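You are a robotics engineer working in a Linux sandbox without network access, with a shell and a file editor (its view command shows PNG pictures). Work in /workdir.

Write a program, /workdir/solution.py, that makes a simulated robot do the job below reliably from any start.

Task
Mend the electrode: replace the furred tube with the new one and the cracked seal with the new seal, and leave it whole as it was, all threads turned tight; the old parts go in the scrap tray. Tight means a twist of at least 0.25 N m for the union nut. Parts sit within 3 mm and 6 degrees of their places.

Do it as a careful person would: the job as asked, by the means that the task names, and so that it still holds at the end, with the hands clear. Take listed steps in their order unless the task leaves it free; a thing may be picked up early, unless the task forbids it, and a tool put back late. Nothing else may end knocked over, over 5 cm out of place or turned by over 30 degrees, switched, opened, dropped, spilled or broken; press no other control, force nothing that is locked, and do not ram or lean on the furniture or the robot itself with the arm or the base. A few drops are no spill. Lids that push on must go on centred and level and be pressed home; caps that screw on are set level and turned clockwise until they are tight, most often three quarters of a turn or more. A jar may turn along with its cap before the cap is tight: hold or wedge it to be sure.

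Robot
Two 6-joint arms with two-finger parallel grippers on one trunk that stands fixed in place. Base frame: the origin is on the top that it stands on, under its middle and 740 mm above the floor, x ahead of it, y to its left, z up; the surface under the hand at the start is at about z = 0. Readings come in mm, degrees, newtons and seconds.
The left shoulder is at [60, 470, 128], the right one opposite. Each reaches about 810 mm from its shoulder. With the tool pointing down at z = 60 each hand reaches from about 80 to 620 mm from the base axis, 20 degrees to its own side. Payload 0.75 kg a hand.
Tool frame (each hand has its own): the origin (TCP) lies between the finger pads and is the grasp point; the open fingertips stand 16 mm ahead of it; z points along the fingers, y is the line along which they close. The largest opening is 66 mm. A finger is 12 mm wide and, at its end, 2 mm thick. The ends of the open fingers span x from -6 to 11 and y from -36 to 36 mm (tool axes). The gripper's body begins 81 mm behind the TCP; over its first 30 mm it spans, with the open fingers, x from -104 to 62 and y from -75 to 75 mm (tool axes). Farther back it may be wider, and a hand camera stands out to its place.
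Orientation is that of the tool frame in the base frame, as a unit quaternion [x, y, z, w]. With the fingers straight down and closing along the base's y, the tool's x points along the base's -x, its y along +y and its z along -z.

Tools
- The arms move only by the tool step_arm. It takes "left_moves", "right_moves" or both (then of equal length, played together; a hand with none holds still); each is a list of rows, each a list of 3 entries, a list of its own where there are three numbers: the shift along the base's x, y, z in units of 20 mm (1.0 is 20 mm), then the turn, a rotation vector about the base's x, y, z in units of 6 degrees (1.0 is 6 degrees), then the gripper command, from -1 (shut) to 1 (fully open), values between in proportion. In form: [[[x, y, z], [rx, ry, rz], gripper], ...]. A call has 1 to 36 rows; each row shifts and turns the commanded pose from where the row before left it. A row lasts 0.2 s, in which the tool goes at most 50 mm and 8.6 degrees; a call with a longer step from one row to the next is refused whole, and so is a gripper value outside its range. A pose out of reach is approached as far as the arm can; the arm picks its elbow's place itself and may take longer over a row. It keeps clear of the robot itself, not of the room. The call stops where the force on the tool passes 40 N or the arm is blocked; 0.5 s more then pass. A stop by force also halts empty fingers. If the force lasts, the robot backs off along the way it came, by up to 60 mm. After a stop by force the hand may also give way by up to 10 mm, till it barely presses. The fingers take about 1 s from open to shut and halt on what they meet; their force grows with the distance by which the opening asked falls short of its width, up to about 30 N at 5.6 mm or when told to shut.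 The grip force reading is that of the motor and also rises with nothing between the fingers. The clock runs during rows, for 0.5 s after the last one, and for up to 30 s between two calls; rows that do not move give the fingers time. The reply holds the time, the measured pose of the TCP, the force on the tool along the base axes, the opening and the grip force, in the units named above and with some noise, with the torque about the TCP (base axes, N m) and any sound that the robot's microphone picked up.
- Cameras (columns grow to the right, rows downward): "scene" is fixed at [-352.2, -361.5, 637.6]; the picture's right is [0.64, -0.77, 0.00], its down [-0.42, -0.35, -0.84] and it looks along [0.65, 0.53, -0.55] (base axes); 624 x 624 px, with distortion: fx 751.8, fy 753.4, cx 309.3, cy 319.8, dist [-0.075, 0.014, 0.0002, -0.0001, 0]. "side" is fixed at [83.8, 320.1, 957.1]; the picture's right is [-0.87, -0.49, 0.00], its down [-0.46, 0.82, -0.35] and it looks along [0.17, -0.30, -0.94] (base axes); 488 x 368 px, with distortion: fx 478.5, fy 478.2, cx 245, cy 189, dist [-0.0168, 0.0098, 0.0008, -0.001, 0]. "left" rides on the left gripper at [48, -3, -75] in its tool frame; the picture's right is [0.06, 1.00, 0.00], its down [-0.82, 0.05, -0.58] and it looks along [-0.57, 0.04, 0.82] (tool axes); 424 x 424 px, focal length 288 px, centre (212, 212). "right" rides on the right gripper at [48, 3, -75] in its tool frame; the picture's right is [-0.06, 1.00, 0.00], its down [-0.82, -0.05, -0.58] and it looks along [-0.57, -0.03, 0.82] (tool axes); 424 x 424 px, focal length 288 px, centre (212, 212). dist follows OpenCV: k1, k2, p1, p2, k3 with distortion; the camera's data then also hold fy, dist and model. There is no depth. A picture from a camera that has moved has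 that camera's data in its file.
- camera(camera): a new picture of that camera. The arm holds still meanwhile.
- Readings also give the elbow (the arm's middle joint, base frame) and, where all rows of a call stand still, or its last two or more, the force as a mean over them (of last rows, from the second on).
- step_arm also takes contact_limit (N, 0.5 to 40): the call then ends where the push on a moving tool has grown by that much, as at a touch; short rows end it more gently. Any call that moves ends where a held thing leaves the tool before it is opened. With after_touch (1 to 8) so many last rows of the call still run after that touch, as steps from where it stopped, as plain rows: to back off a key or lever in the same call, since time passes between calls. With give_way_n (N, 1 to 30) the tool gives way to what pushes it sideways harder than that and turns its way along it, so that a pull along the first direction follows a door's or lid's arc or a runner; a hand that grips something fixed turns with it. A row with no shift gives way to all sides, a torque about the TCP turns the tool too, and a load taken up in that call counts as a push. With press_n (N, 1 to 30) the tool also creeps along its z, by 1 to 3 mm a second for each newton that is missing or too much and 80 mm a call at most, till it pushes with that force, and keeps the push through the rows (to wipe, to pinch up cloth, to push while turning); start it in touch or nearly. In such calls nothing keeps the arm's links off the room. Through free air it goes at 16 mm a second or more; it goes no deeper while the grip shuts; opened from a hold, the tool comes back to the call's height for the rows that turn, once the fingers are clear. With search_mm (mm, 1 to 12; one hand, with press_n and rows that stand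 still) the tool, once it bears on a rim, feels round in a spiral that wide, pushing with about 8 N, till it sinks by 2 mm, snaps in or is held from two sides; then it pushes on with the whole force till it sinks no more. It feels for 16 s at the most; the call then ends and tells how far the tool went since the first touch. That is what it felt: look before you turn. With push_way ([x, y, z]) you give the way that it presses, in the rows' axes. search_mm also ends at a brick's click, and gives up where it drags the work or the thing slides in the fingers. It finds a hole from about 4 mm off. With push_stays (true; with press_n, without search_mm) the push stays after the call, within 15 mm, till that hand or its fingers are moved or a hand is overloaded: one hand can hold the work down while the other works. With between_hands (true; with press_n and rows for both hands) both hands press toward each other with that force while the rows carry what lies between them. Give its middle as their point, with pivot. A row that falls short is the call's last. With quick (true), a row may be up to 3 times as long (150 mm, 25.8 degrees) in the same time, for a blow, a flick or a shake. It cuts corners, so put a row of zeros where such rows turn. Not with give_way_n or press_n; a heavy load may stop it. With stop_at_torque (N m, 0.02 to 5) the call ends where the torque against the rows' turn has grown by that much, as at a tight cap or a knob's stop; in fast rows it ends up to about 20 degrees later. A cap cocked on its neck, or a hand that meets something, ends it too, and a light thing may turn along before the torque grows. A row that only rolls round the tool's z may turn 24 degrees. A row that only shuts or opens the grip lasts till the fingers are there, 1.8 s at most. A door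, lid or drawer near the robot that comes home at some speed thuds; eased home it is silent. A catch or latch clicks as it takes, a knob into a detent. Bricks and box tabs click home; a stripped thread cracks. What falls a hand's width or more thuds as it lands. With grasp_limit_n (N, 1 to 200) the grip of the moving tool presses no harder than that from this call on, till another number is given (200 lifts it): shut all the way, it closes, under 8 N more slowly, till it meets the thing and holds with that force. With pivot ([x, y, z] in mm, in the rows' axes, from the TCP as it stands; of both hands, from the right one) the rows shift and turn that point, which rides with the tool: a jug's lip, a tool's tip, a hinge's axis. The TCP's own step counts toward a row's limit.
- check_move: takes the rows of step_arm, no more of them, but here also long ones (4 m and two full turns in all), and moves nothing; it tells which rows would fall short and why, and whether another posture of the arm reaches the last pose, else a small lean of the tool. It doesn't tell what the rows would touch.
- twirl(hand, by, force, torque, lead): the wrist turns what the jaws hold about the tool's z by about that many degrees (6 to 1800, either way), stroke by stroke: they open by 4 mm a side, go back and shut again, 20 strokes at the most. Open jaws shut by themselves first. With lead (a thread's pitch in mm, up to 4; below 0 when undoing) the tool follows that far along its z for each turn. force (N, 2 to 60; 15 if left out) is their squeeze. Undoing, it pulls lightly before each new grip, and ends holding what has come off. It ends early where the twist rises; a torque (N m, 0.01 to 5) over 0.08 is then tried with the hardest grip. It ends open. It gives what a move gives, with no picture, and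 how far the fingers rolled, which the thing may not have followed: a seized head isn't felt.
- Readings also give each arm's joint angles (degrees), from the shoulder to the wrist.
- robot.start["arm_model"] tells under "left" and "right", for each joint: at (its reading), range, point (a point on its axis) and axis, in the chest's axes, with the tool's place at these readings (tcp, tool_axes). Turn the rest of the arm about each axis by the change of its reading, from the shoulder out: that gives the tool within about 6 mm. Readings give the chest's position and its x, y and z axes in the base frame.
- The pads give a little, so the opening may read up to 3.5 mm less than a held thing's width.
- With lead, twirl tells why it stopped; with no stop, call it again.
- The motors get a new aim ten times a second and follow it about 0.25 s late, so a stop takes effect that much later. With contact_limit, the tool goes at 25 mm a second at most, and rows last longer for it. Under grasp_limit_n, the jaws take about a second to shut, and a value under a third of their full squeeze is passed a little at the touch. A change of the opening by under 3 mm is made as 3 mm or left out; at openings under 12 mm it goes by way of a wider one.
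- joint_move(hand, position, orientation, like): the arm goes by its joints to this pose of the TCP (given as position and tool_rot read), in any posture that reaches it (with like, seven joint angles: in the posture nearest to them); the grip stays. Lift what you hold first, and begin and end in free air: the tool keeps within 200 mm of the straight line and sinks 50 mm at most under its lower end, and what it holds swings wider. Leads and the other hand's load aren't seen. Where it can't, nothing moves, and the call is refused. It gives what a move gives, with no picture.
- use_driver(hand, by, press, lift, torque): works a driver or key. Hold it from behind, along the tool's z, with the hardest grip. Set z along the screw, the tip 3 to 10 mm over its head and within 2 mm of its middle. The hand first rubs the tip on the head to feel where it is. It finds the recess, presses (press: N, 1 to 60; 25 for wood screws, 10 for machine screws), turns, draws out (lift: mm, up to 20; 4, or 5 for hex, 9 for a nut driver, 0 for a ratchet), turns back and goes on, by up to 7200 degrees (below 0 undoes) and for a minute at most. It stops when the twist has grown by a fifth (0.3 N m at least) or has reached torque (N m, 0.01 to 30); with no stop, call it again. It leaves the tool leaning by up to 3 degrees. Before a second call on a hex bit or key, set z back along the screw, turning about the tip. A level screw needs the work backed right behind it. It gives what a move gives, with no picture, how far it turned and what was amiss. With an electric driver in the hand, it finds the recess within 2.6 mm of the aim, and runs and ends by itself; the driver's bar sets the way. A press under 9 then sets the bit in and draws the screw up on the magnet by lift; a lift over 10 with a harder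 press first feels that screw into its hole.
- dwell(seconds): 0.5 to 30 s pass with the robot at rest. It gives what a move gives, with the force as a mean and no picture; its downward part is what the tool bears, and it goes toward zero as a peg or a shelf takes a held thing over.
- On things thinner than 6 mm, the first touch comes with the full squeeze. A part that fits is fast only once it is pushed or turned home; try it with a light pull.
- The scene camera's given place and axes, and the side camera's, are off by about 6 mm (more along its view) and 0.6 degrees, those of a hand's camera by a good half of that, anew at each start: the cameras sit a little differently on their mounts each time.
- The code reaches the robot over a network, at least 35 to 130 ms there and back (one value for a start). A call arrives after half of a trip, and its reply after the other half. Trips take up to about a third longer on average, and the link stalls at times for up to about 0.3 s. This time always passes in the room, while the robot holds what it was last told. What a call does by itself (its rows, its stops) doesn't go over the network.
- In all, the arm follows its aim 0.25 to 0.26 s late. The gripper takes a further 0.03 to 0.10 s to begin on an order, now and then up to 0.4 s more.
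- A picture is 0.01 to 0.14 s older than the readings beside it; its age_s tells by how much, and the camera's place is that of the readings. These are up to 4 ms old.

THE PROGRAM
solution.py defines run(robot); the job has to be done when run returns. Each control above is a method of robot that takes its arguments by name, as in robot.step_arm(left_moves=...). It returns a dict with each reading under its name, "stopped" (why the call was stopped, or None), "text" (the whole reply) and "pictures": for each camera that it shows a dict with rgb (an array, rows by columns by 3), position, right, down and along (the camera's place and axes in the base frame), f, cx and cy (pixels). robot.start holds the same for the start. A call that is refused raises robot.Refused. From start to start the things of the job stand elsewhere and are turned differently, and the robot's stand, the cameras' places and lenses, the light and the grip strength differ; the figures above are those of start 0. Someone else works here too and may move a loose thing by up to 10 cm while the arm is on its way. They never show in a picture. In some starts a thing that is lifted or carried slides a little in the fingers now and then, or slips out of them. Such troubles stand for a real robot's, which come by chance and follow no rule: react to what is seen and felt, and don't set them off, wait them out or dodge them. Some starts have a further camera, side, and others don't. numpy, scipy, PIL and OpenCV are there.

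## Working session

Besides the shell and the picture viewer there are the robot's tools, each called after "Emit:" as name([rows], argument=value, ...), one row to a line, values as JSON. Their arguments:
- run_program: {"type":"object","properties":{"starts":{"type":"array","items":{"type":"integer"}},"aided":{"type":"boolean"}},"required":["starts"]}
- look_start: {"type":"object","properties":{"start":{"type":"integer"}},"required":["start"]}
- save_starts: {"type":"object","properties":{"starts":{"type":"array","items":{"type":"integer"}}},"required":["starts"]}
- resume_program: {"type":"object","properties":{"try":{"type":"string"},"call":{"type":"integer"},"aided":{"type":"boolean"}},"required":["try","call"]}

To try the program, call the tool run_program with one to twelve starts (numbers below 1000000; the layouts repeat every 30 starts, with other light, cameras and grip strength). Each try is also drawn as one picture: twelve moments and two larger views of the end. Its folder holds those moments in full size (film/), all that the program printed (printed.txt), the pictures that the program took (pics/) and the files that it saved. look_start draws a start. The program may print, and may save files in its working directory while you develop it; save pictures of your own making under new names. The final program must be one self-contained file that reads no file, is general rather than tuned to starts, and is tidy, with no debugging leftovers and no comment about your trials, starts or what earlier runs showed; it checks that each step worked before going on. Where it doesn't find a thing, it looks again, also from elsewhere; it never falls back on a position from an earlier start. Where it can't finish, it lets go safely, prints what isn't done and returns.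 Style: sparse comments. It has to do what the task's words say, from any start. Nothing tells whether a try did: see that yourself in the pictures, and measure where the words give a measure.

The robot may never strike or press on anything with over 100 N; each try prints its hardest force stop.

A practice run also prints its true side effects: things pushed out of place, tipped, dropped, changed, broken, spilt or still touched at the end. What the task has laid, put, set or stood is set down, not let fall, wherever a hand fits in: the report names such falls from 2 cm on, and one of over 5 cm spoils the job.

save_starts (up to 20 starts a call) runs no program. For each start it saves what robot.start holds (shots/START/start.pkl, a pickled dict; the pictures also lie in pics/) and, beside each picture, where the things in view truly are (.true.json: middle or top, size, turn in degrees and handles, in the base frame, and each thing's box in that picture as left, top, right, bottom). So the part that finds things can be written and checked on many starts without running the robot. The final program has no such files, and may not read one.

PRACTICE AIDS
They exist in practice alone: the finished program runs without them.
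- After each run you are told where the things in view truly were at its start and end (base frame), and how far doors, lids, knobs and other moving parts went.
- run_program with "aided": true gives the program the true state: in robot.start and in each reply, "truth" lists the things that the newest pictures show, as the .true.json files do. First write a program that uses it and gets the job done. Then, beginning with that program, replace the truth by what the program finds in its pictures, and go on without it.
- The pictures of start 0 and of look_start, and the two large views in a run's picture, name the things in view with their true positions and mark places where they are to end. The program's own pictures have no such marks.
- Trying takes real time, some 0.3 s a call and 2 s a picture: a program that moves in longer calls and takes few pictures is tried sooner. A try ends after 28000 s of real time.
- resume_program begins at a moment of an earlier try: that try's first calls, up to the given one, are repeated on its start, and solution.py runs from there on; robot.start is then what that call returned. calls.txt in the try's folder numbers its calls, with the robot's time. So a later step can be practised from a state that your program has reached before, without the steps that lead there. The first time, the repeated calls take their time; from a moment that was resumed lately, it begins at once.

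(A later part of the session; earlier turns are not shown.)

```bash
cd /workdir && sed -n 1,340p src/g_job.py
```

```text
# ---------------------------------------------------------------- the job

# Heights of a part's foot above the table.
HEAD_SEAT, TUBE_SEAT, SEAL_SEAT, PLATE, RAILS, TRAY_FLOOR = 66, 40, 82, 5.8, 14, 4
NUT_TRAVEL, NUT_GRIP, CLEAR, OVER_ELECTRODE = 7, 110, 140, 215
SEAL_PLACE = -50
TIGHT = 0.42
TILTS = ((0, 0, 0), (3, 0, 0), (-3, 0, 0), (0, 3, 0), (0, -3, 0))

ELECTRODE_HEAD = Part('head', HEAD, 19.2, 200, 81.5, 13, 2)
UNION_NUT = Part('union nut', NUT, 47.2, 200, 0, 0, 5)
FURRED_TUBE = Part('furred tube', OLD_TUBE, 7.8, 200, 60, 11, 5)
CRACKED_SEAL = Part('cracked seal', OLD_SEAL, 34.3, 8, 4.2, 13, 1.6)
FRESH_TUBE = Part('new tube', NEW_TUBE, 7.8, 200, 58, 11, 5)
FRESH_SEAL = Part('new seal', NEW_SEAL, 34.3, 8, 4.4, 13, 1.5)


class Job:
    def __init__(self, robot):
        self.link = Link(robot)
        self.hands = [Hand(self.link, 'left'), Hand(self.link, 'right')]
        self.holder, self.stand = Site('holder', HOLDER), Site('stand', STAND)
        self.rest, self.tray = Site('rest', REST), Site('tray', TRAY)
        self.active = self.held = self.main = None
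        # Where each part was last standing.
        self.places = {ELECTRODE_HEAD: (self.holder, HEAD_SEAT, 0), FURRED_TUBE: (self.holder, TUBE_SEAT, 0),
                       CRACKED_SEAL: (self.holder, SEAL_SEAT, 0), FRESH_TUBE: (self.stand, PLATE, 0),
                       FRESH_SEAL: (self.stand, RAILS, SEAL_PLACE)}
        self.rise_of_nut, self.tube_place, self.litter, self.trim = 0.0, None, 0.0, np.zeros(3)

    def attempt(self, step, tries=4):
        """Runs a step; after a mishap it is run again from the state that is then found."""
        for tries_left in reversed(range(tries)):
            try:
                if tries_left < tries - 1:
                    self.recover()
                return step()
            except Trouble as trouble:
                note('RETRY', trouble, seen(self, ''))
                if not tries_left:
                    raise

    def recover(self):
        hand = self.active
        if hand:
            hand.send([], still=2)
            if self.held and not self.held.holds():
                site, z, y = self.places[self.held.part]
                site.put(self.held.part, z, y, play=4)
                self.held = None
            if not self.held:
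                hand.relax()
                hand.set_grip(min(hand.width() + 16, OPEN))
            self.rise()

    # -------- looking

    def park(self, hand, radius=240, swing=35):
        side = np.sign(hand.shoulder[1])
        hand.jump(tool_pose(hand.shoulder * [1, 1, 0] + radius * toward(-swing * side) + 320 * UP, -swing * side))

    def fixed_views(self):
        names = [name for name in self.link.robot.start['pictures'] if name not in ('left', 'right')]
        return [View(self.link.call('camera', camera=name)['pictures'][name]) for name in names]

    def more_views(self):
        free = [hand for hand in self.hands if not (self.held and self.held.hand is hand)]
        for (radius, swing), hand in itertools.product(((240, 35), (330, 50), (280, 75), (400, 80)), free):
            self.park(hand, radius, swing)
            view = hand.look()
            self.park(hand)
            yield view

    def find(self, site, views):
        best = 0.0, None
        for view in itertools.chain(views, self.more_views()):
            best = max(best, view.search(site.model(), (280, 0), 480), key=lambda b: b[0])
            note('find', site.name, best[0])
            if best[0] > 0.7:
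                break
        if best[0] < 0.45:
            raise Trouble(f'the {site.name} was not found')
        site.T, site.errors = best[1], {}

    def find_again(self, site):
        self.rise()
        self.park(self.active)
        self.find(site, self.fixed_views())

    def survey(self):
        self.holder.put(ELECTRODE_HEAD, HEAD_SEAT)
        self.stand.put(FRESH_TUBE, PLATE)
        for hand in self.hands:
            self.park(hand)
            if not hand.calibrate():
                self.park(hand, 280, 75)
                hand.calibrate()
                self.park(hand)
        views = self.fixed_views()
        for site in (self.holder, self.stand, self.tray, self.rest):
            self.find(site, views)
        self.stand.put(FRESH_SEAL, RAILS, SEAL_PLACE, play=10)
        self.main = self.plan(ELECTRODE_HEAD, [self.holder.at(CLEAR), self.rest.at(CLEAR)]).hand
        grasp = self.head_grasp()
        self.approach(self.rest, lambda: grasp.tool(self.rest.at(31)), 20)

    def occluders(self, view):
        """Finds the held part in the picture, and gives what it hides."""
        if not self.held:
            return []
        self.held.check()
        scrap = self.held.part in (FURRED_TUBE, CRACKED_SEAL)
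        through = self.holder.loose.get(FRESH_TUBE, []) if self.held.part is FRESH_SEAL else []
        found = not scrap and self.held.refit(view, placed(through, inv(view.T) @ self.holder.T))
        return hiding(self.held.part.solids, inv(self.held.hand.mount) @ self.held.G, 1 if found else 4)

    def view_from(self, T, point, row=-0.37):
        """The tool's pose T, shifted to a safe height from which its camera has the point above the fingers."""
        camera = T @ self.active.mount
        ray = camera[:3, :3] @ (0, row, 1)
        height = self.headroom() + camera[2, 3] - T[2, 3]
        return pose(point + ray * (height - point[2]) / ray[2] - camera[:3, 3]) @ T

    def first_sight(self, site, attitude):
        """Finds a fixture with the active hand's camera; the first hand to do so places it."""
        hand, middle = self.active, site.middle()
        for k in range(6):
            self.travel(self.view_from(attitude, middle) @ pose((0, 0, -20 * (k % 3))))
            view = hand.look()
            others, solids, fits = self.occluders(view), site.model(), []
            for place, flip, tilt in itertools.product(view.footprints(solids[0], middle, 110), (0, 180), TILTS):
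                W = place @ pose(rv=tilt) @ pose(rv=(0, 0, flip)) @ inv(solids[0].T)
                fits.append(view.fit_solids(inv(view.T) @ W, solids, others, (9, 9, 9, 3, 3, 3), reach=12))
            T, share, count = max(fits, key=lambda f: f[1] * f[2])
            seen_at = apply(view.on_level(T, 0), solids[0].T[:3, 3])
            note('first', site.name, share, count, seen_at - middle)
            if share > 0.55 and count > 70 and norm(seen_at - middle) < (30 if share < 0.75 else 50):
                if not site.errors:
                    eye, level = view.T[:3, 3] * [1, 1, 0], pose(rv=(0, 0, bearing((view.T @ T)[:3, 0])))
                    site.T = pose(eye - (level @ inv(T))[:3, 3] * [1, 1, 0]) @ level
                hand.correct(view, site.T @ inv(T))
                site.errors[hand] = hand.error
                return
            if share > 0.4:
                middle = seen_at
            elif not site.errors:
                self.find_again(site)
                middle = site.middle()
        raise Trouble(f'the {site.name} is not seen from near by')

    def sight(self, site):
        """Corrects the active hand's pose by the fixture in its picture."""
        hand = self.active
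        hand.error = np.r_[hand.error[:3], site.errors[hand][3:]]
        view = hand.look()
        others, solids = self.occluders(view), site.model()

        def fit(W, shift, turn, reach):
            return view.fit_solids(inv(view.T) @ W, solids, others, [shift] * 3 + [turn] * 3, reach=reach)

        # A glimpse of the fixture tells where the hand is, but not how it leans.
        glimpse = len(view.edges(placed(site.solids(), inv(view.T)), others)[0]) < 140
        fits = [fit(site.T, 6, 0.12 if glimpse else 2, reach) for reach in (0, 24)]
        if not glimpse and max(f[1] for f in fits) < 0.6:
            W = view.on_level(fit(site.T, 9, 3, 60)[0], 0)
            fits += [fit(W @ pose(rv=tilt), 9, 3, 12) for tilt in TILTS]
        T, share, count = max(fits, key=lambda f: f[1] * f[2] * (1.1 if f is fits[0] else 1))
        if share > 0.45 and count > 25:
            hand.correct(view, site.T @ inv(T))
            if not glimpse:
                site.errors[hand] = hand.error
        elif not glimpse:
            del site.errors[hand]
            raise Trouble(f'lost sight of the {site.name}')
        note('sight', site.name, 'g' if glimpse else len(fits), share, count, hand.error, self.held.foot() - site.at(0) if self.held else '', seen(self))
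        return view

    def spot(self, view, part, guesses, sigma, site, reach=0):
        """The pose of a loose part in a close view."""
        others = site.model(without=ELECTRODE_HEAD if part is UNION_NUT else part)
        others = placed(others[len(site.fixed) if part is FRESH_SEAL else 0:], inv(view.T) @ site.T)
        showing = view.showing(part.solids)
        fits = [showing.fit_solids(T, part.solids, others, sigma, frame=T, reach=reach, step=1.5)
                for T in (inv(view.T) @ guess for guess in guesses)]
        T, share, count = max(fits, key=lambda f: f[1] * f[2])
        W = view.T @ T
        note('spot', part.name, share, count, W[:3, 3] - site.at(0), lean(W), seen(self))
        if share < 0.45 or count < 15:
            raise Trouble(f'the {part.name} is not where it was')
        return standing(W[:3, 3], self.active.outward(W[:3, 3]), W[:3, 2])

    # -------- moving

    def plan(self, part, feet, least=0, hands=None):
        """The hand and the tilt with which a part is best brought to these places, well within reach."""
        def merit(grasp):
            spare = min(grasp.hand.spare_reach(grasp.tool(foot)) for foot in feet)
            return min(spare, 45) + 0.5 * min(spare, 75) - grasp.tilt * (0.5 + grasp.tilt / 40)

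        return max((Grasp(hand, part, tilt) for tilt in range(least, 40) for hand in hands or self.hands), key=merit)

    def clearance(self, hand, T, opening, sites):
        points = hand.bulk(T, opening)
        return min(solid.distance(points) for site in sites for solid in site.solids())

    def use(self, hand):
        if self.active not in (None, hand):
            self.rise()
            self.park(self.active)
        self.active = hand

    def headroom(self):
        """The least height of the tool at which it and its load pass over everything."""
        hang = self.held.G[2, 3] if self.held else 16
        return max(hang, 16) + (OVER_ELECTRODE - 16 if self.places[ELECTRODE_HEAD][0] is self.holder and not self.held else CLEAR)

    def rise(self):
        hand = self.active
        if hand.pose()[2, 3] < self.headroom() - 5:
            hand.glide(raised(hand.pose(), self.headroom() - hand.pose()[2, 3]), speed=14)
        if not hand.command_known:
            hand.jump(hand.pose())

    def travel(self, goal):
        self.rise()
        self.active.glide(raised(goal, max(self.headroom() - goal[2, 3], 0)))
        if goal[2, 3] < self.headroom():
            self.active.glide(goal, speed=14)

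    def approach(self, site, goal_of, back):
        """Brings the tool to where it is drawn back from the goal along its axis, and looks."""
        hand = self.active
        hand.error = site.errors.get(hand, hand.error)
        hand.bias, hand.friction, self.trim = BIAS, FRICTION, np.zeros(3)
        if not self.held and hand.grip < OPEN:
            self.rise()
            hand.set_grip(OPEN)
        if hand not in site.errors:
            self.first_sight(site, goal_of())
        self.travel(goal_of() @ pose((0, 0, -back)))
        return self.sight(site)

    def take(self, grasp, site, where, lift=0):
        """Grips a part that has the pose where; the tool starts above it."""
        hand, part = self.active, grasp.part
        goal = raised(where @ inv(grasp.G), lift)
        hand.glide(raised(goal, 40), raised(goal, 12), speed=10)
        self.sight(site)
        hand.grip = part.width + 16
        hand.glide(goal, speed=4)
        for _ in range(4):
            hand.settle(goal, part.pad, across=1.3, height=1.0)
            if norm(hand.miss(goal, part.pad)[:3]) > 4:
                continue
            hand.relax()
            hand.set_grip(0, min(part.force, 12))
            miss = hand.miss(goal, part.pad)
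            note('took', part.name, hand.width(), hand.read('grasp_force'), miss, seen(self))
            if hand.width() > part.width + 2.5:
                goal = raised(goal, 0.7 * part.margin)
            elif abs(miss[2]) < part.margin:
                break
            hand.set_grip(part.width + 16)
        else:
            hand.command_known = False
            raise Trouble(f'the hand does not come to the {part.name}')
        grasp.check()
        if part.force > 12:
            hand.set_grip(0, part.force)
        grasp.G = inv(hand.pose()) @ where
        grasp.G[1, 3] -= apply(grasp.G, (0, 0, part.height))[1]
        self.held = grasp
        site.loose.pop(part, None)

    def lower(self, site, seat, offset=(0, 0, 0), step=4.0):
        """Lowers the held part step by step along the fixture's axis, until it goes no deeper."""
        grasp, stalls = self.held, 0
        while stalls < 2:
            z = grasp.foot()[2]
            goal = max(z - step - 2 * stalls, seat - 1.5)
            self.active.glide(grasp.tool(site.at(goal) + offset + self.trim), speed=4)
            note('lower', grasp.foot() - site.at(0), lean(grasp.pose()), np.array(self.active.read('ft_force')), seen(self))
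            if grasp.foot()[2] < seat + 0.8:
                break
            stalls = stalls + 1 if grasp.foot()[2] > z - 0.7 else 0
            self.trim = np.clip(self.trim + (site.at(0) + offset - grasp.foot()) * [0.7, 0.7, 0], -3.5, 3.5)
        return grasp.foot()[2]

    def line_up(self, site, z, offset=(0, 0, 0), across=0.7):
        grasp, hand = self.held, self.active
        hand.glide(grasp.tool(site.at(z + 1) + offset), speed=6)
        self.sight(site)
        for _ in range(3):
            hand.settle(grasp.tool(site.at(z) + offset), grasp.G[:3, 3], across=across, height=2)
            self.sight(site)
            if norm((grasp.foot() - site.at(z) - offset)[:2]) < across + 0.5 and lean(grasp.pose()) < 2.5:
                break

    def insert(self, site, entry, seat, slack):
        """Lines the held part up with its foot at the entry's height, and lowers it to its seat."""
        grasp, hand = self.held, self.active
        for k in range(4):
            offset = toward(180 * k) * (k > 1)
            self.line_up(site, entry, offset)
            if self.lower(site, seat, offset, 3.5) > seat + slack and (k or grasp.part is ELECTRODE_HEAD):
                hand.send([], still=3, press_n=5, search_mm=4, push_way=[0, 0, -1])
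                note('SEARCH', grasp.foot() - site.at(0), extra(self.link.last), seen(self))
                self.trim = np.zeros(3)
            if grasp.foot()[2] < seat + slack:
                return
            note('AGAIN')
        raise Trouble(f'the {grasp.part.name} does not go into the {site.name}')

    def let_go(self, opening=OPEN):
        self.held.check()
        self.active.relax()
        self.active.set_grip(self.held.part.width + 8, 200)
        self.held = None
        if opening > self.active.grip:
            self.active.set_grip(opening)

    def leave(self, site, z, play, opening=OPEN):
        part = self.held.part
        self.let_go(opening)
        self.places[part] = site, z, 0
        site.put(part, z, play=play)

    def upright(self, site, z, y=0):
        return standing(site.at(z, y), self.active.outward(site.at(z, y)))

    # -------- the union nut

    def onto_nut(self):
        self.use(self.main)
        hand, holder = self.main, self.holder

        def at(z):
            return tool_pose(holder.at(z), hand.outward(holder.at(z)))

        self.approach(holder, lambda: at(NUT_GRIP), OVER_ELECTRODE - NUT_GRIP)
```

```bash
cd /workdir && sed -n 340,680p src/g_job.py; cat dev/e12.py mk.sh sm.sh; cat dev/dbg.py dev/seen.py
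```

```text
        self.approach(holder, lambda: at(NUT_GRIP), OVER_ELECTRODE - NUT_GRIP)
        hand.glide(at(OVER_ELECTRODE - 20), at(135), speed=12)
        self.sight(holder)
        hand.glide(at(NUT_GRIP), speed=6)
        hand.settle(at(NUT_GRIP))
        hand.relax()

    def grip_nut(self, twist):
        hand = self.main
        hand.roll(twist)
        hand.set_grip(0)
        if abs(hand.width() - UNION_NUT.width) > 3.5:
            raise Trouble('the union nut is not in the fingers')

    def place_nut(self, rise):
        self.rise_of_nut = rise
        shank = HEAD_SEAT + (rise if rise > NUT_TRAVEL + 2 else 0)
        self.holder.loose[ELECTRODE_HEAD] = placed(NUT, pose((0, 0, HEAD_SEAT + rise))) + placed(SHANK, pose((0, 0, shank)))

    def look_at_nut(self, expected, rises=(0, 2.5, 5, 7, 10, 14, 19)):
        """How far the nut stands above its tight place; the hand starts over it."""
        hand, holder = self.main, self.holder
        hand.roll(0)
        hand.glide(tool_pose(holder.at(max(140, hand.pose()[2, 3])), hand.outward(holder.at(0)), 12), speed=10)
        self.place_nut(expected)
        guesses = [self.upright(holder, HEAD_SEAT + rise) for rise in rises]
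        W = self.spot(self.sight(holder), UNION_NUT, guesses, (0.3, 0.3, 4, 0.3, 0.3, 0.01), holder)
        self.place_nut(W[2, 3] - HEAD_SEAT)
        note('nut', self.rise_of_nut, seen(self, 'nut'))
        return self.rise_of_nut

    def undo_nut(self):
        hand = self.main
        self.onto_nut()
        for _ in range(int((NUT_TRAVEL - self.rise_of_nut) / 1.7) + 1):
            self.grip_nut(-160)
            hand.roll(160)
            hand.set_grip(OPEN)
        if self.look_at_nut(NUT_TRAVEL) < NUT_TRAVEL - 0.9:
            raise Trouble('the union nut is still on its thread')

    def tighten_nut(self):
        hand = self.main
        self.onto_nut()
        for stroke in range(8):
            self.grip_nut(160)
            stopped = hand.roll(-140, 22 if self.rise_of_nut - 1.7 * stroke > 3 else 12, stop_at_torque=0.25)
            note('stroke', stopped, hand.twist(), np.array(hand.read('torque')), extra(self.link.last), seen(self, 'nut'))
            for _ in range(5 * stopped):
                if hand.read('torque')[2] < TIGHT:
                    hand.roll(hand.twist() - 6)
                    note('nip', hand.twist(), np.array(hand.read('torque')), np.array(hand.read('ft_force')), extra(self.link.last))
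            tight = hand.read('torque')[2] >= TIGHT
            hand.relax()
            hand.set_grip(OPEN)
            if tight:
                break
        home = self.look_at_nut(0) < 1
        if tight and not home:
            self.undo_nut()
        if not (tight and home):
            raise Trouble('the union nut does not go home')

    # -------- the head

    def head_grasp(self):
        self.use(self.main)
        return self.plan(ELECTRODE_HEAD, [self.holder.at(131)], 12, [self.main])

    def spot_head(self, view):
        guesses = [self.upright(self.rest, PLATE + more) for more in (0, 6, 19.5)]
        return self.spot(view, ELECTRODE_HEAD, guesses, (1.5, 1.5, 2, 2, 2, 0.01), self.rest)

    def fetch_head(self):
        grasp, hand, (site, z, _) = self.head_grasp(), self.main, self.places[ELECTRODE_HEAD]
        if site is self.holder:
            self.approach(site, lambda: grasp.tool(site.at(z)), 25)
            rise = self.look_at_nut(NUT_TRAVEL)
            where = self.upright(site, z + (rise if rise > NUT_TRAVEL + 2 else 0))
        else:
            where = self.spot_head(self.approach(site, lambda: grasp.tool(site.at(z)), 45))
        self.take(grasp, site, where)
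        hand.glide(grasp.tool(site.at(z + 25)), speed=5)
        hand.glide(grasp.tool(site.at(CLEAR)), speed=10)

    def press_tip(self):
        if self.link.heard('pop'):
            self.main.send([], still=4, press_n=12, push_way=[0, 0, -1])

    def park_head(self):
        hand, holder, rest = self.main, self.holder, self.rest
        if not self.held:
            self.fetch_head()
        grasp = self.held
        holder.put(FURRED_TUBE, TUBE_SEAT, play=2)
        holder.put(CRACKED_SEAL, SEAL_SEAT)
        self.approach(rest, lambda: grasp.tool(rest.at(31)), 30)
        self.insert(rest, 31, PLATE, 3)
        self.press_tip()
        self.leave(rest, PLATE, play=3)
        hand.glide(hand.pose() @ pose((0, 0, -45)), speed=12)
        W = self.spot_head(self.sight(rest))
        if W[2, 3] > PLATE + 4 or lean(W) > 6:
            raise Trouble('the head does not stand in its rest')

    def return_head(self):
        holder = self.holder
        if not self.held:
            self.fetch_head()
        grasp = self.held
        self.approach(holder, lambda: grasp.tool(holder.at(131)), 14)
        self.line_up(holder, 131)
        if self.lower(holder, 92, step=7) > 96:
            raise Trouble('the head does not go over the tube')
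        self.insert(holder, 91, HEAD_SEAT, 2.5)
        self.press_tip()
        holder.loose = {}
        self.leave(holder, HEAD_SEAT, play=0)
        if self.look_at_nut(NUT_TRAVEL) > NUT_TRAVEL + 2:
            raise Trouble('the head is not down in the holder')

    # -------- the old parts

    def over_tray(self):
        """Looks at the tray from above it, until it is seen to stay where it is."""
        hand, tray = self.active, self.tray
        for _ in range(5):
            middle = tray.at(12)
            self.travel(tool_pose(middle, hand.outward(middle), 25) @ pose((0, 0, -215)))
            view = hand.look()
            quality, T = view.search(TRAY, middle, 130, self.occluders(view))
            note('tray', quality, T[:3, 3] if quality else '', seen(self, 'tray'))
            if quality < 0.4:
                self.find_again(tray)
                continue
            tray.T = T if T[:3, 0] @ tray.T[:3, 0] > 0 else T @ pose(rv=(0, 0, 180))
            if norm(tray.at(12) - middle) < 20:
                return view
        raise Trouble('lost sight of the tray')

    def check_tray(self, part):
        """Looks whether more of the tray's floor is covered than before."""
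        self.rise()
        self.active.set_grip(OPEN)
        x, y = np.meshgrid(np.arange(-46, 47.0), np.arange(-66, 67.0))
        tones = self.over_tray().tones(RED, apply(self.tray.T, np.dstack([x, y, 0 * x + 9])))
        litter = float((tones < 0.55 * np.nanmedian(tones)).sum())
        note('litter', litter, self.litter, np.nanmedian(tones), np.isnan(tones).mean(), seen(self, 'tray', 'furred', 'cracked'))
        if litter < self.litter + 120:
            raise Trouble(f'the {part.name} is not in the tray')
        self.litter = litter

    def fetch_scrap(self, part, lift):
        holder, z = self.holder, self.places[part][1]
        grasp = self.plan(part, [holder.at(z), self.tray.at(0) * 0.9 + holder.at(0) * 0.1])
        self.use(grasp.hand)
        self.approach(holder, lambda: grasp.tool(holder.at(z)), 55)
        self.take(grasp, holder, self.upright(holder, z))
        grasp.hand.glide(grasp.tool(holder.at(z + lift)), speed=7)

    def tube_path(self, heading, side):
        """Poses of the tool that set the tube's foot on the tray's floor and lay the tube over."""
        grasp, hand = self.held, self.active
        end = apply(self.tray.T, (side, 0, TRAY_FLOOR + 3)) + 42 * toward(heading)

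        def tool(angle, tilt, lift):
            pad = end + grasp.part.height * (UP * np.cos(np.radians(angle)) - toward(heading) * np.sin(np.radians(angle)))
            return tool_pose(pad + lift * UP, heading, tilt) @ pose(-grasp.part.pad)

        tilts = range(max(grasp.tilt + 15, 28), 60)
        tilt = next((t for t in tilts if hand.spare_reach(tool(t - grasp.tilt, t, 10)) > 25), 60)
        first = tilt - grasp.tilt
        over = [tool(first, tilt, 70) @ pose((0, 0, -30)), tool(first, tilt, 15)]
        return over + [tool(angle, tilt, -3) for angle in np.linspace(first, 78, 6)]

    def scrap_tube(self):
        if not self.held:
            self.fetch_scrap(FURRED_TUBE, 55)
        hand, tray = self.active, self.tray
        self.over_tray()

        def merit(choice):
            path = self.tube_path(*choice)
            room = self.clearance(hand, path[-1], 20, (self.stand, self.holder, self.rest))
            turn = abs(wrap(choice[0] - hand.outward(tray.at(0))))
            return 3 * min(min(map(hand.ease, path)), 25) + 2 * min(room, 25) - turn / 4 - (turn > 110) * 100

        headings = [bearing(tray.T[:3, 1]) + end + turn for end in (0, 180) for turn in range(-20, 21, 5)]
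        heading, self.tube_place = max(itertools.product(headings, (-16, 16)), key=merit)
        path = self.tube_path(heading, self.tube_place)
        self.travel(path[0])
        hand.glide(path[1])
        hand.glide(path[2], speed=5)
        hand.glide(*path[3:], speed=5, grasp_limit_n=8)
        note('laid', heading - hand.outward(tray.at(0)), hand.width(), hand.pose()[:3, 3], path[-1][:3, 3], seen(self, 'furred', 'tray'))
        self.let_go(0)
        hand.glide(hand.pose() @ pose((0, 0, -50)), speed=10)
        self.check_tray(FURRED_TUBE)

    def scrap_seal(self):
        if not self.held:
            self.fetch_scrap(CRACKED_SEAL, 18)
        grasp, hand, tray = self.held, self.active, self.tray
        self.over_tray()
        places = [apply(tray.T, (-9 * np.sign(self.tube_place), y, TRAY_FLOOR)) for y in (-20, 20)]
        place = max(places, key=lambda p: hand.ease(grasp.tool(p)))
        hand.glide(grasp.tool(place + 45 * UP))
        hand.glide(grasp.tool(place + 2 * UP), speed=5)
        note('laid', hand.width(), grasp.foot(), seen(self, 'cracked', 'furred', 'tray'))
        self.let_go(0)
        self.check_tray(CRACKED_SEAL)

    # -------- the new parts

    def spot_tube(self, view, site, z):
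        """The new tube's pose: it is either down in its socket or stands on the rim."""
        W = self.spot(view, FRESH_TUBE, [self.upright(site, z), self.upright(site, z + 19)], (0.7, 0.7, 3, 2, 2, 0.01), site)
        return self.upright(site, z) if W[2, 3] < z + 10 else W

    def fetch_tube(self):
        site, z, _ = self.places[FRESH_TUBE]
        grasp = self.plan(FRESH_TUBE, [self.holder.at(70), site.at(z)])
        self.use(grasp.hand)
        where = self.spot_tube(self.approach(site, lambda: grasp.tool(site.at(z)), 60), site, z)
        self.take(grasp, site, where)
        grasp.hand.glide(raised(grasp.hand.pose(), 30), speed=6)

    def fit_tube(self):
        if not self.held:
            self.fetch_tube()
        grasp, hand, holder = self.held, self.active, self.holder
        self.approach(holder, lambda: grasp.tool(holder.at(92)), 14)
        self.line_up(holder, 93, across=1.5)
        self.insert(holder, 70, TUBE_SEAT, 4)
        self.leave(holder, TUBE_SEAT, play=2)
        hand.glide(raised(hand.pose(), 50), speed=10)
        if self.spot_tube(self.sight(holder), holder, TUBE_SEAT)[2, 3] > TUBE_SEAT + 1:
            raise Trouble('the new tube is not down in its seat')

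    def resting(self, view, W, site):
        """A ring's pose W, slid along the line of sight until the ring lies on what is under it."""
        rim = np.array([15 * toward(a) for a in range(0, 360, 10)])
        ray = W[:3, 3] - view.T[:3, 3]
        for z in np.arange(22, -1, -0.25):
            T = pose(ray * (z - W[2, 3]) / ray[2]) @ W
            if headway(placed(site.fixed, site.T), apply(T, rim)) <= 0:
                break
        return T

    def spot_seal(self, view, site, guess):
        if site is self.holder:
            return self.spot(view, FRESH_SEAL, [guess], (4, 4, 1.5, 8, 8, 0.01), site, 30)
        for sigma, reach in (((8, 8, 4, 8, 8, 0.01), 60), ((2, 2, 0.1, 8, 8, 0.01), 0)):
            guess = self.resting(view, self.spot(view, FRESH_SEAL, [guess], sigma, site, reach), site)
        note('rests', guess[:3, 3] - site.at(0), lean(guess))
        return guess

    def ring_grip(self, grasp, where, site):
        """The ring's pose, turned about its axis so that the fingers have room, and how much higher they must stay."""
        hand, foot, fixed = grasp.hand, where[:3, 3], placed(site.fixed, site.T)

        def merit(choice):
            T = raised(grasp.tool(foot, hand.outward(foot) + choice[0], where[:3, 2]), choice[1])
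            points = np.vstack([hand.bulk(T, grasp.part.width + more) for more in (0, 3, 6, 10, 16)])
            room = min(self.clearance(hand, T, grasp.part.width + 16, (self.holder, self.tray)),
                       headway(fixed, points) + 2, fixed[1].distance(points))
            return 10 * min(room, 3) + min(hand.spare_reach(T), 50) - abs(choice[0]) / 6 - 6 * choice[1]

        turn, lift = max(itertools.product(range(-90, 91, 15), (0, 1, 2)), key=merit)
        note('heading', turn, lift, merit((turn, lift)), grasp.tilt)
        return standing(foot, hand.outward(foot) + turn, where[:3, 2]), lift

    def seal_grasp(self):
        site, z, y = self.places[FRESH_SEAL]
        return self.plan(FRESH_SEAL, [self.holder.at(86), site.at(z, y)], 0, [self.active] if site is self.holder else None)

    def fetch_seal(self):
        (site, z, y), grasp = self.places[FRESH_SEAL], self.seal_grasp()
        self.use(grasp.hand)
        view = self.approach(site, lambda: grasp.tool(site.at(z, y / 2)), 80 if y else 50)
        where, lift = self.spot_seal(view, site, self.upright(site, z, y)), 0
        if site is not self.holder:
            where, lift = self.ring_grip(grasp, where, site)
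        self.take(grasp, site, where, lift)
        grasp.hand.glide(raised(grasp.hand.pose(), 20), speed=6)

    def seal_off_seat(self):
        """Looks at the seal on the holder: a measure of its shift, lean and height, and the side where it hangs over."""
        hand, holder = self.active, self.holder
        hand.glide(raised(hand.pose(), 10), speed=5)
        hand.grip = OPEN
        hand.glide(self.seal_grasp().tool(holder.at(SEAL_SEAT + 25)), speed=6)
        W = self.spot_seal(self.sight(holder), holder, self.upright(holder, SEAL_SEAT))
        off = (W[:3, 3] - holder.at(0))[:2]
        return norm(off) / 1.3 + lean(W) / 6 + (W[2, 3] - SEAL_SEAT - 0.5) / 2.5, off + 12 * W[:2, 2]

    def nudge_seal(self, off):
        """Pushes the seal's overhanging side in with one finger, until the seal drops round the collar."""
        grasp, hand, holder = self.seal_grasp(), self.active, self.holder
        outward = hand.outward(holder.at(0))
        T = grasp.tool(holder.at(SEAL_SEAT + 0.6), outward + np.clip((bearing(off) - outward) % 180 - 90, -50, 50))
        side = np.sign(T[:2, 1] @ off)
        hand.grip = grasp.part.width + 16
        hand.glide(raised(T, 12), T, speed=5)
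        hand.settle(T, grasp.part.pad, across=1.3, height=1.0)
        hand.glide(T @ pose((0, -10.5 * side, 0)), speed=2)
        note('pushed', (bearing(off) - outward) % 180 - 90, hand.miss(T @ pose((0, -10.5 * side, 0)), grasp.part.pad), np.array(hand.read('ft_force')))
        hand.glide(T, speed=5)

    def fit_seal(self):
        if not self.held:
            self.fetch_seal()
        grasp, holder = self.held, self.holder
        self.approach(holder, lambda: grasp.tool(holder.at(132)), 14)
        self.line_up(holder, 133, across=2)
        self.line_up(holder, 88)
        self.lower(holder, SEAL_SEAT)
        self.leave(holder, SEAL_SEAT, play=2, opening=0)
        for allowed in (1.4, 1.8, 2.0, 2.1):
            amiss, side = self.seal_off_seat()
            note('amiss', amiss, seen(self, 'new seal'))
            if amiss < allowed:
                return
            if amiss > 7 or allowed > 2:
                raise Trouble('the new seal is not in its seat')
            self.nudge_seal(side)

    def stand_back(self):
        self.rise()
        self.park(self.active)
@wrapped
def run(robot):
    job=Job(robot)
    for step in (job.survey,job.undo_nut,job.park_head,job.scrap_tube,job.scrap_seal,job.fit_tube,job.fit_seal,job.return_head,job.tighten_nut,job.stand_back):
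        note('=====',step.__name__,job.link.last['clock']); job.attempt(step)
    print('done')
#!/bin/bash
cd /workdir; cat src/[a-h]_*.py dev/dbg.py dev/seen.py "$@" > solution.py
#!/bin/bash
for d in /workdir/runs/$1_*; do echo "--- $(basename $d) $(grep amiss $d/notes.txt | awk '{printf "a%s ",$3}') $(grep -E '^[0-9]+ nut' $d/notes.txt | awk '{printf "n%s ",$3}') $(grep '=====' $d/notes.txt | grep -v note | tail -1 | cut -d' ' -f3)"; grep -v '^ ' $d/notes.txt | grep -E "HEARD|MOVED|STOP.*(force|left the|block)|Error|lost|SEARCH|AGAIN|RETRY${2:+|$2}" | cut -c1-${3:-130} | head -12; done
import pickle as _pk, os as _os, traceback as _tb
LOG=[]; NOTES=[]
_call=Link.call
def _logged(self,name,**kw):
    r=_call(self,name,**kw)
    d=dict(r); LOG.append((name,kw,d))
    if r.get('stopped'): note('STOP',name,r['stopped'])
    return r
Link.call=_logged
def note(*a):
    NOTES.append('%d '%len(LOG)+' '.join(str(np.round(x,2).tolist()) if isinstance(x,(np.ndarray,float,np.floating)) else str(x) for x in a))
def extra(r): return [l for l in r['text'].split('\n') if not l.startswith(('left_','right_','chest','clock','left joints','right joints'))]
def truth(r,*names):
    return ['%s %s t%s'%(t['name'].split()[-1] if 'new' not in t['name'] else t['name'],t['centre'],t.get('tilt')) for t in r.get('truth',[]) if 'centre' in t and any(n in t['name'] for n in names)]
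def draw(view, solids, others=(), scale=2, crop=(0,0,424,300)):
    P,n,ch=view.edges(solids,others)
    im=cv2.resize((255*(view.rgb/255.)**0.75).astype(np.uint8),None,fx=scale,fy=scale,interpolation=cv2.INTER_CUBIC)
    if len(P):
        uv=view.pixels(P); sh,w=view.match(uv,n,ch,2)
        for p,s_,w_ in zip((uv+0.5)*scale-0.5,sh,w):
            cv2.circle(im,(int(p[0]*16),int(p[1]*16)),14,(255,255,0) if w_>0.3 and abs(s_)<1 else (255,0,255),-1,cv2.LINE_AA,4)
    if crop: im=im[crop[1]*scale:crop[3]*scale,crop[0]*scale:crop[2]*scale]
    return np.ascontiguousarray(im[...,::-1])
_fs=View.fit_solids
DRAW=True
def _fit_solids(self,T,solids,others,*a,**k):
    r=_fs(self,T,solids,others,*a,**k)
    if DRAW:
        _fit_solids.n+=1
        im=draw(self,placed(solids,r[0]),others,crop=(0,0,424,300) if self.rgb.shape[0]==424 else None)
        cv2.putText(im,'%d %.2f %d'%(len(LOG),r[1],r[2]),(5,30),0,0.9,(0,255,255),2)
        cv2.imwrite('fit_%04d_%03d.jpg'%(len(LOG),_fit_solids.n),im)
    return r
_fit_solids.n=0
View.fit_solids=_fit_solids
def wrapped(f):
    def run(robot):
        try: f(robot)
        except Exception: note(_tb.format_exc()); print(_tb.format_exc()[-160:])
        finally:
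            _pk.dump([('start',{},robot.start)]+LOG,open('log.pkl','wb')); open('notes.txt','w').write('\n'.join(NOTES)+'\n')
    return run
_c2=Link.call
def _seen(self,name,**kw):
    r=_c2(self,name,**kw)
    if 'truth' in r:
        if not hasattr(self,'known'): self.known={}
        for t in r['truth']:
            if 'centre' in t:
                o=self.known.get(t['name']); self.known[t['name']]=t
                hands=[np.array(self.last[h+'_position']) for h in ('left','right')]
                if o and norm(np.subtract(o['centre'],t['centre']))>9 and min(norm(h-t['centre']) for h in hands)>(130 if any(k in t['name'] for k in ('nut','shank','guard','collar')) else 70):
                    note('MOVED',t['name'],o['centre'],'->',t['centre'],t['tilt'],'hands',hands[0],hands[1])
    if 'heard' in r['text']: note('HEARD',[l for l in r['text'].split('\n') if 'heard' in l])
    return r
Link.call=_seen
def seen(job,*names):
    K=getattr(job.link,'known',{})
    if not names:
        names={'head':('shank',),}.get(job.held.part.name,(job.held.part.name,)) if job.held else ('nut','new')
    return ' '.join('%s%s t%s'%(n.split()[-1],[int(x) for x in t['centre']],t['tilt']) for n,t in K.items() if any(k in n for k in names))
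```

```bash
cd /workdir && ls runs | tail -30; d=$(ls -d runs/027_*83*); grep -v '^ ' $d/notes.txt | cut -c1-220 | awk '/===== return_head/{f=1} f' | head -70
```

```text
025_start1
025_start32
025_start33
025_start39
025_start44
025_start54
026_start1
026_start63
026_start66
026_start67
026_start72
026_start74
026_start75
026_start76
026_start77
026_start78
026_start80
026_start82
027_start64
027_start69
027_start79
027_start80
027_start81
027_start83
027_start84
027_start85
027_start86
027_start87
027_start88
027_start89
207 ===== return_head 283.5
212 sight rest 2 0.76 156.46 [-2.31, 0.55, -2.03, -1.79, 5.43, 2.42]  tube[160, 50, 83] t0 seal[160, 50, 85] t0 nut[251, 283, 31] t0
212 spot head 0.95 118.0 [-1.09, -0.07, 7.21] 0.93 tube[160, 50, 83] t0 seal[160, 50, 85] t0 nut[251, 283, 31] t0
214 sight rest 2 0.74 126.7 [0.18, -0.81, -1.02, -0.96, 6.14, 1.97]  tube[160, 50, 83] t0 seal[160, 50, 85] t0 nut[251, 283, 31] t0
217 took head 19.6 9.8 [-0.57, 0.69, -0.26, 0.13, 0.05, 0.31] tube[160, 50, 83] t0 seal[160, 50, 85] t0 nut[251, 283, 31] t0
222 held 1 0.73 [-5.9, -0.35, 1.5, 0.33, -5.1, -0.0]
222 sight holder g 0.59 33.28 [0.99, 3.48, -0.55, 0.64, 5.27, 2.25] [-5.82, -2.9, 136.96] shank[154, 50, 185] t2
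224 held 1 0.71 [-0.07, -0.01, -0.13, -0.02, -0.1, -0.0]
224 sight holder g 0.5 34.28 [2.03, 3.46, 0.77, 0.64, 5.26, 2.24] [1.14, -0.59, 127.74] shank[161, 49, 175] t7
235 held 3 0.71 [-0.24, -0.09, -0.0, 0.12, -0.21, -0.01]
235 sight holder g 0.55 30.97 [1.63, -3.1, 0.67, 0.63, 5.27, 2.24] [-0.73, -6.42, 130.09] shank[160, 50, 177] t7
241 held 1 0.73 [0.07, -0.03, 0.02, 0.04, 0.07, -0.0]
241 sight holder g 0.69 37.09 [1.63, 2.92, 0.76, 0.65, 5.27, 2.25] [-0.73, 6.04, 132.03] shank[159, 57, 178] t7
246 held 1 0.72 [-0.03, 0.02, 0.11, -0.04, -0.0, 0.0]
246 sight holder g 0.53 30.47 [1.69, -3.02, 0.43, 0.63, 5.27, 2.25] [-0.4, -5.88, 130.82] shank[160, 52, 178] t6
247 lower [0.37, -0.04, 125.72] 0.39 [2.5, -16.6, 6.1] shank[160, 57, 172] t6
248 lower [0.35, -3.83, 125.58] 1.35 [3.0, -12.1, 21.0] shank[160, 54, 172] t5
249 lower [-0.36, -1.91, 125.37] 1.6 [2.2, -11.7, 18.4] shank[159, 56, 172] t5
249 RETRY the head does not go over the tube tube[160, 51, 82] t2 seal[160, 50, 85] t0 shank[159, 56, 172] t5 guard[159, 55, 181] t5 nut[159, 58, 150] t5 tip[159, 52, 221] t5 tray[274, -142, 13] t0 leaflet[391, 204, 133]
253 held 1 0.74 [-0.48, -0.31, -0.3, 0.34, -0.37, -0.0]
253 sight holder g 0.52 32.78 [1.59, 3.66, 0.05, 0.64, 5.27, 2.24] [-3.7, 1.61, 138.89] shank[156, 51, 186] t7
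255 held 1 0.72 [0.06, 0.11, 0.03, -0.16, 0.05, 0.0]
255 sight holder g 0.63 37.07 [1.84, -2.11, 0.28, 0.63, 5.27, 2.24] [-0.6, -6.61, 131.26] shank[159, 49, 178] t7
264 held 1 0.74 [-0.15, 0.15, 0.19, -0.19, -0.13, 0.0]
264 sight holder g 0.66 37.65 [1.49, 2.94, 1.19, 0.65, 5.27, 2.25] [-0.59, 4.84, 131.17] shank[159, 55, 177] t8
272 held 1 0.71 [-0.22, -0.08, -0.19, 0.1, -0.24, -0.0]
272 sight holder g 0.52 37.71 [1.38, 3.32, 0.6, 0.64, 5.27, 2.25] [-0.13, -0.26, 130.89] shank[160, 50, 178] t6
273 lower [-0.06, -4.59, 125.57] 0.79 [1.8, -6.0, 10.1] shank[160, 46, 172] t6
274 lower [-0.29, -1.91, 125.94] 1.39 [1.3, -14.8, 9.9] shank[160, 50, 172] t5
275 lower [0.45, -2.78, 125.63] 1.62 [-0.7, 0.2, 9.4] shank[161, 48, 172] t3
275 RETRY the head does not go over the tube tube[161, 48, 82] t4 seal[160, 50, 85] t0 shank[161, 48, 172] t3 guard[160, 47, 180] t3 nut[161, 49, 149] t3 tip[161, 45, 220] t3 tray[274, -142, 13] t0 leaflet[391, 204, 133]
279 held 1 0.73 [-3.22, -0.46, 0.64, 0.4, -2.07, -0.0]
279 sight holder g 0.58 41.45 [1.79, 3.52, 0.27, 0.64, 5.27, 2.24] [-1.14, -1.79, 142.33] shank[158, 50, 189] t5
281 held 1 0.75 [0.01, 0.0, -0.04, 0.01, 0.0, 0.0]
281 sight holder g 0.68 46.8 [2.05, 3.27, 1.62, 0.64, 5.26, 2.24] [0.6, -0.5, 126.5] shank[160, 50, 173] t7
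283 held 1 0.73 [0.04, -0.11, 0.1, 0.17, 0.07, 0.0]
283 sight holder g 0.67 43.91 [1.81, 3.02, 1.46, 0.64, 5.27, 2.24] [-0.72, 0.26, 129.05] shank[159, 50, 176] t8
284 lower [0.89, -3.23, 126.2] 0.43 [3.7, -16.6, 10.2] shank[161, 48, 172] t6
285 lower [-0.1, -1.53, 126.37] 0.91 [2.1, -14.6, 10.7] shank[160, 50, 172] t6
286 lower [0.42, -1.87, 125.54] 1.56 [2.2, -13.2, 16.7] shank[160, 48, 171] t1
287 lower [0.29, 0.4, 125.16] 1.18 [-0.6, -0.9, 12.8] shank[160, 49, 171] t1
288 lower [0.0, -0.35, 125.05] 1.33 [-0.2, 5.0, 10.8] shank[160, 48, 171] t1
288 RETRY the head does not go over the tube tube[161, 47, 82] t5 seal[160, 50, 85] t0 shank[160, 48, 171] t1 guard[159, 47, 180] t1 nut[161, 48, 149] t1 tip[159, 49, 220] t1 tray[274, -142, 13] t0 leaflet[391, 204, 133]
293 held 1 0.71 [-10.23, -0.29, -0.42, 0.12, -7.87, 0.0]
293 sight holder g 0.77 73.05 [1.71, 3.71, 1.29, 0.64, 5.27, 2.22] [0.25, -9.58, 140.88] shank[159, 46, 186] t1
295 held 16 0.7 [-0.33, 0.06, 0.48, -0.13, -0.32, -0.0]
295 sight holder g 0.72 87.48 [3.12, 3.64, 1.57, 0.65, 5.27, 2.19] [1.15, -1.8, 125.61] shank[160, 48, 173] t8
299 held 1 0.71 [0.95, -0.0, -0.83, 0.01, 1.12, 0.0]
299 sight holder g 0.71 79.08 [3.37, 3.5, 1.51, 0.65, 5.27, 2.19] [-0.14, 0.69, 130.54] shank[159, 50, 177] t9
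300 lower [0.14, -2.22, 126.31] 0.56 [3.7, -16.4, 12.2] shank[158, 49, 172] t7
301 lower [0.2, -2.32, 126.36] 1.14 [2.2, -16.2, 15.7] shank[158, 49, 172] t6
302 lower [0.25, -1.81, 126.21] 1.7 [1.1, -9.9, 15.9] shank[159, 49, 172] t4
302 RETRY the head does not go over the tube tube[161, 48, 82] t4 seal[160, 50, 85] t0 shank[159, 49, 172] t4 guard[158, 48, 180] t4 nut[159, 50, 149] t4 tip[158, 46, 220] t4 tray[274, -142, 13] t0 leaflet[391, 204, 133]
302 Traceback (most recent call last):
<run_path>.Trouble: the head does not go over the tube
```

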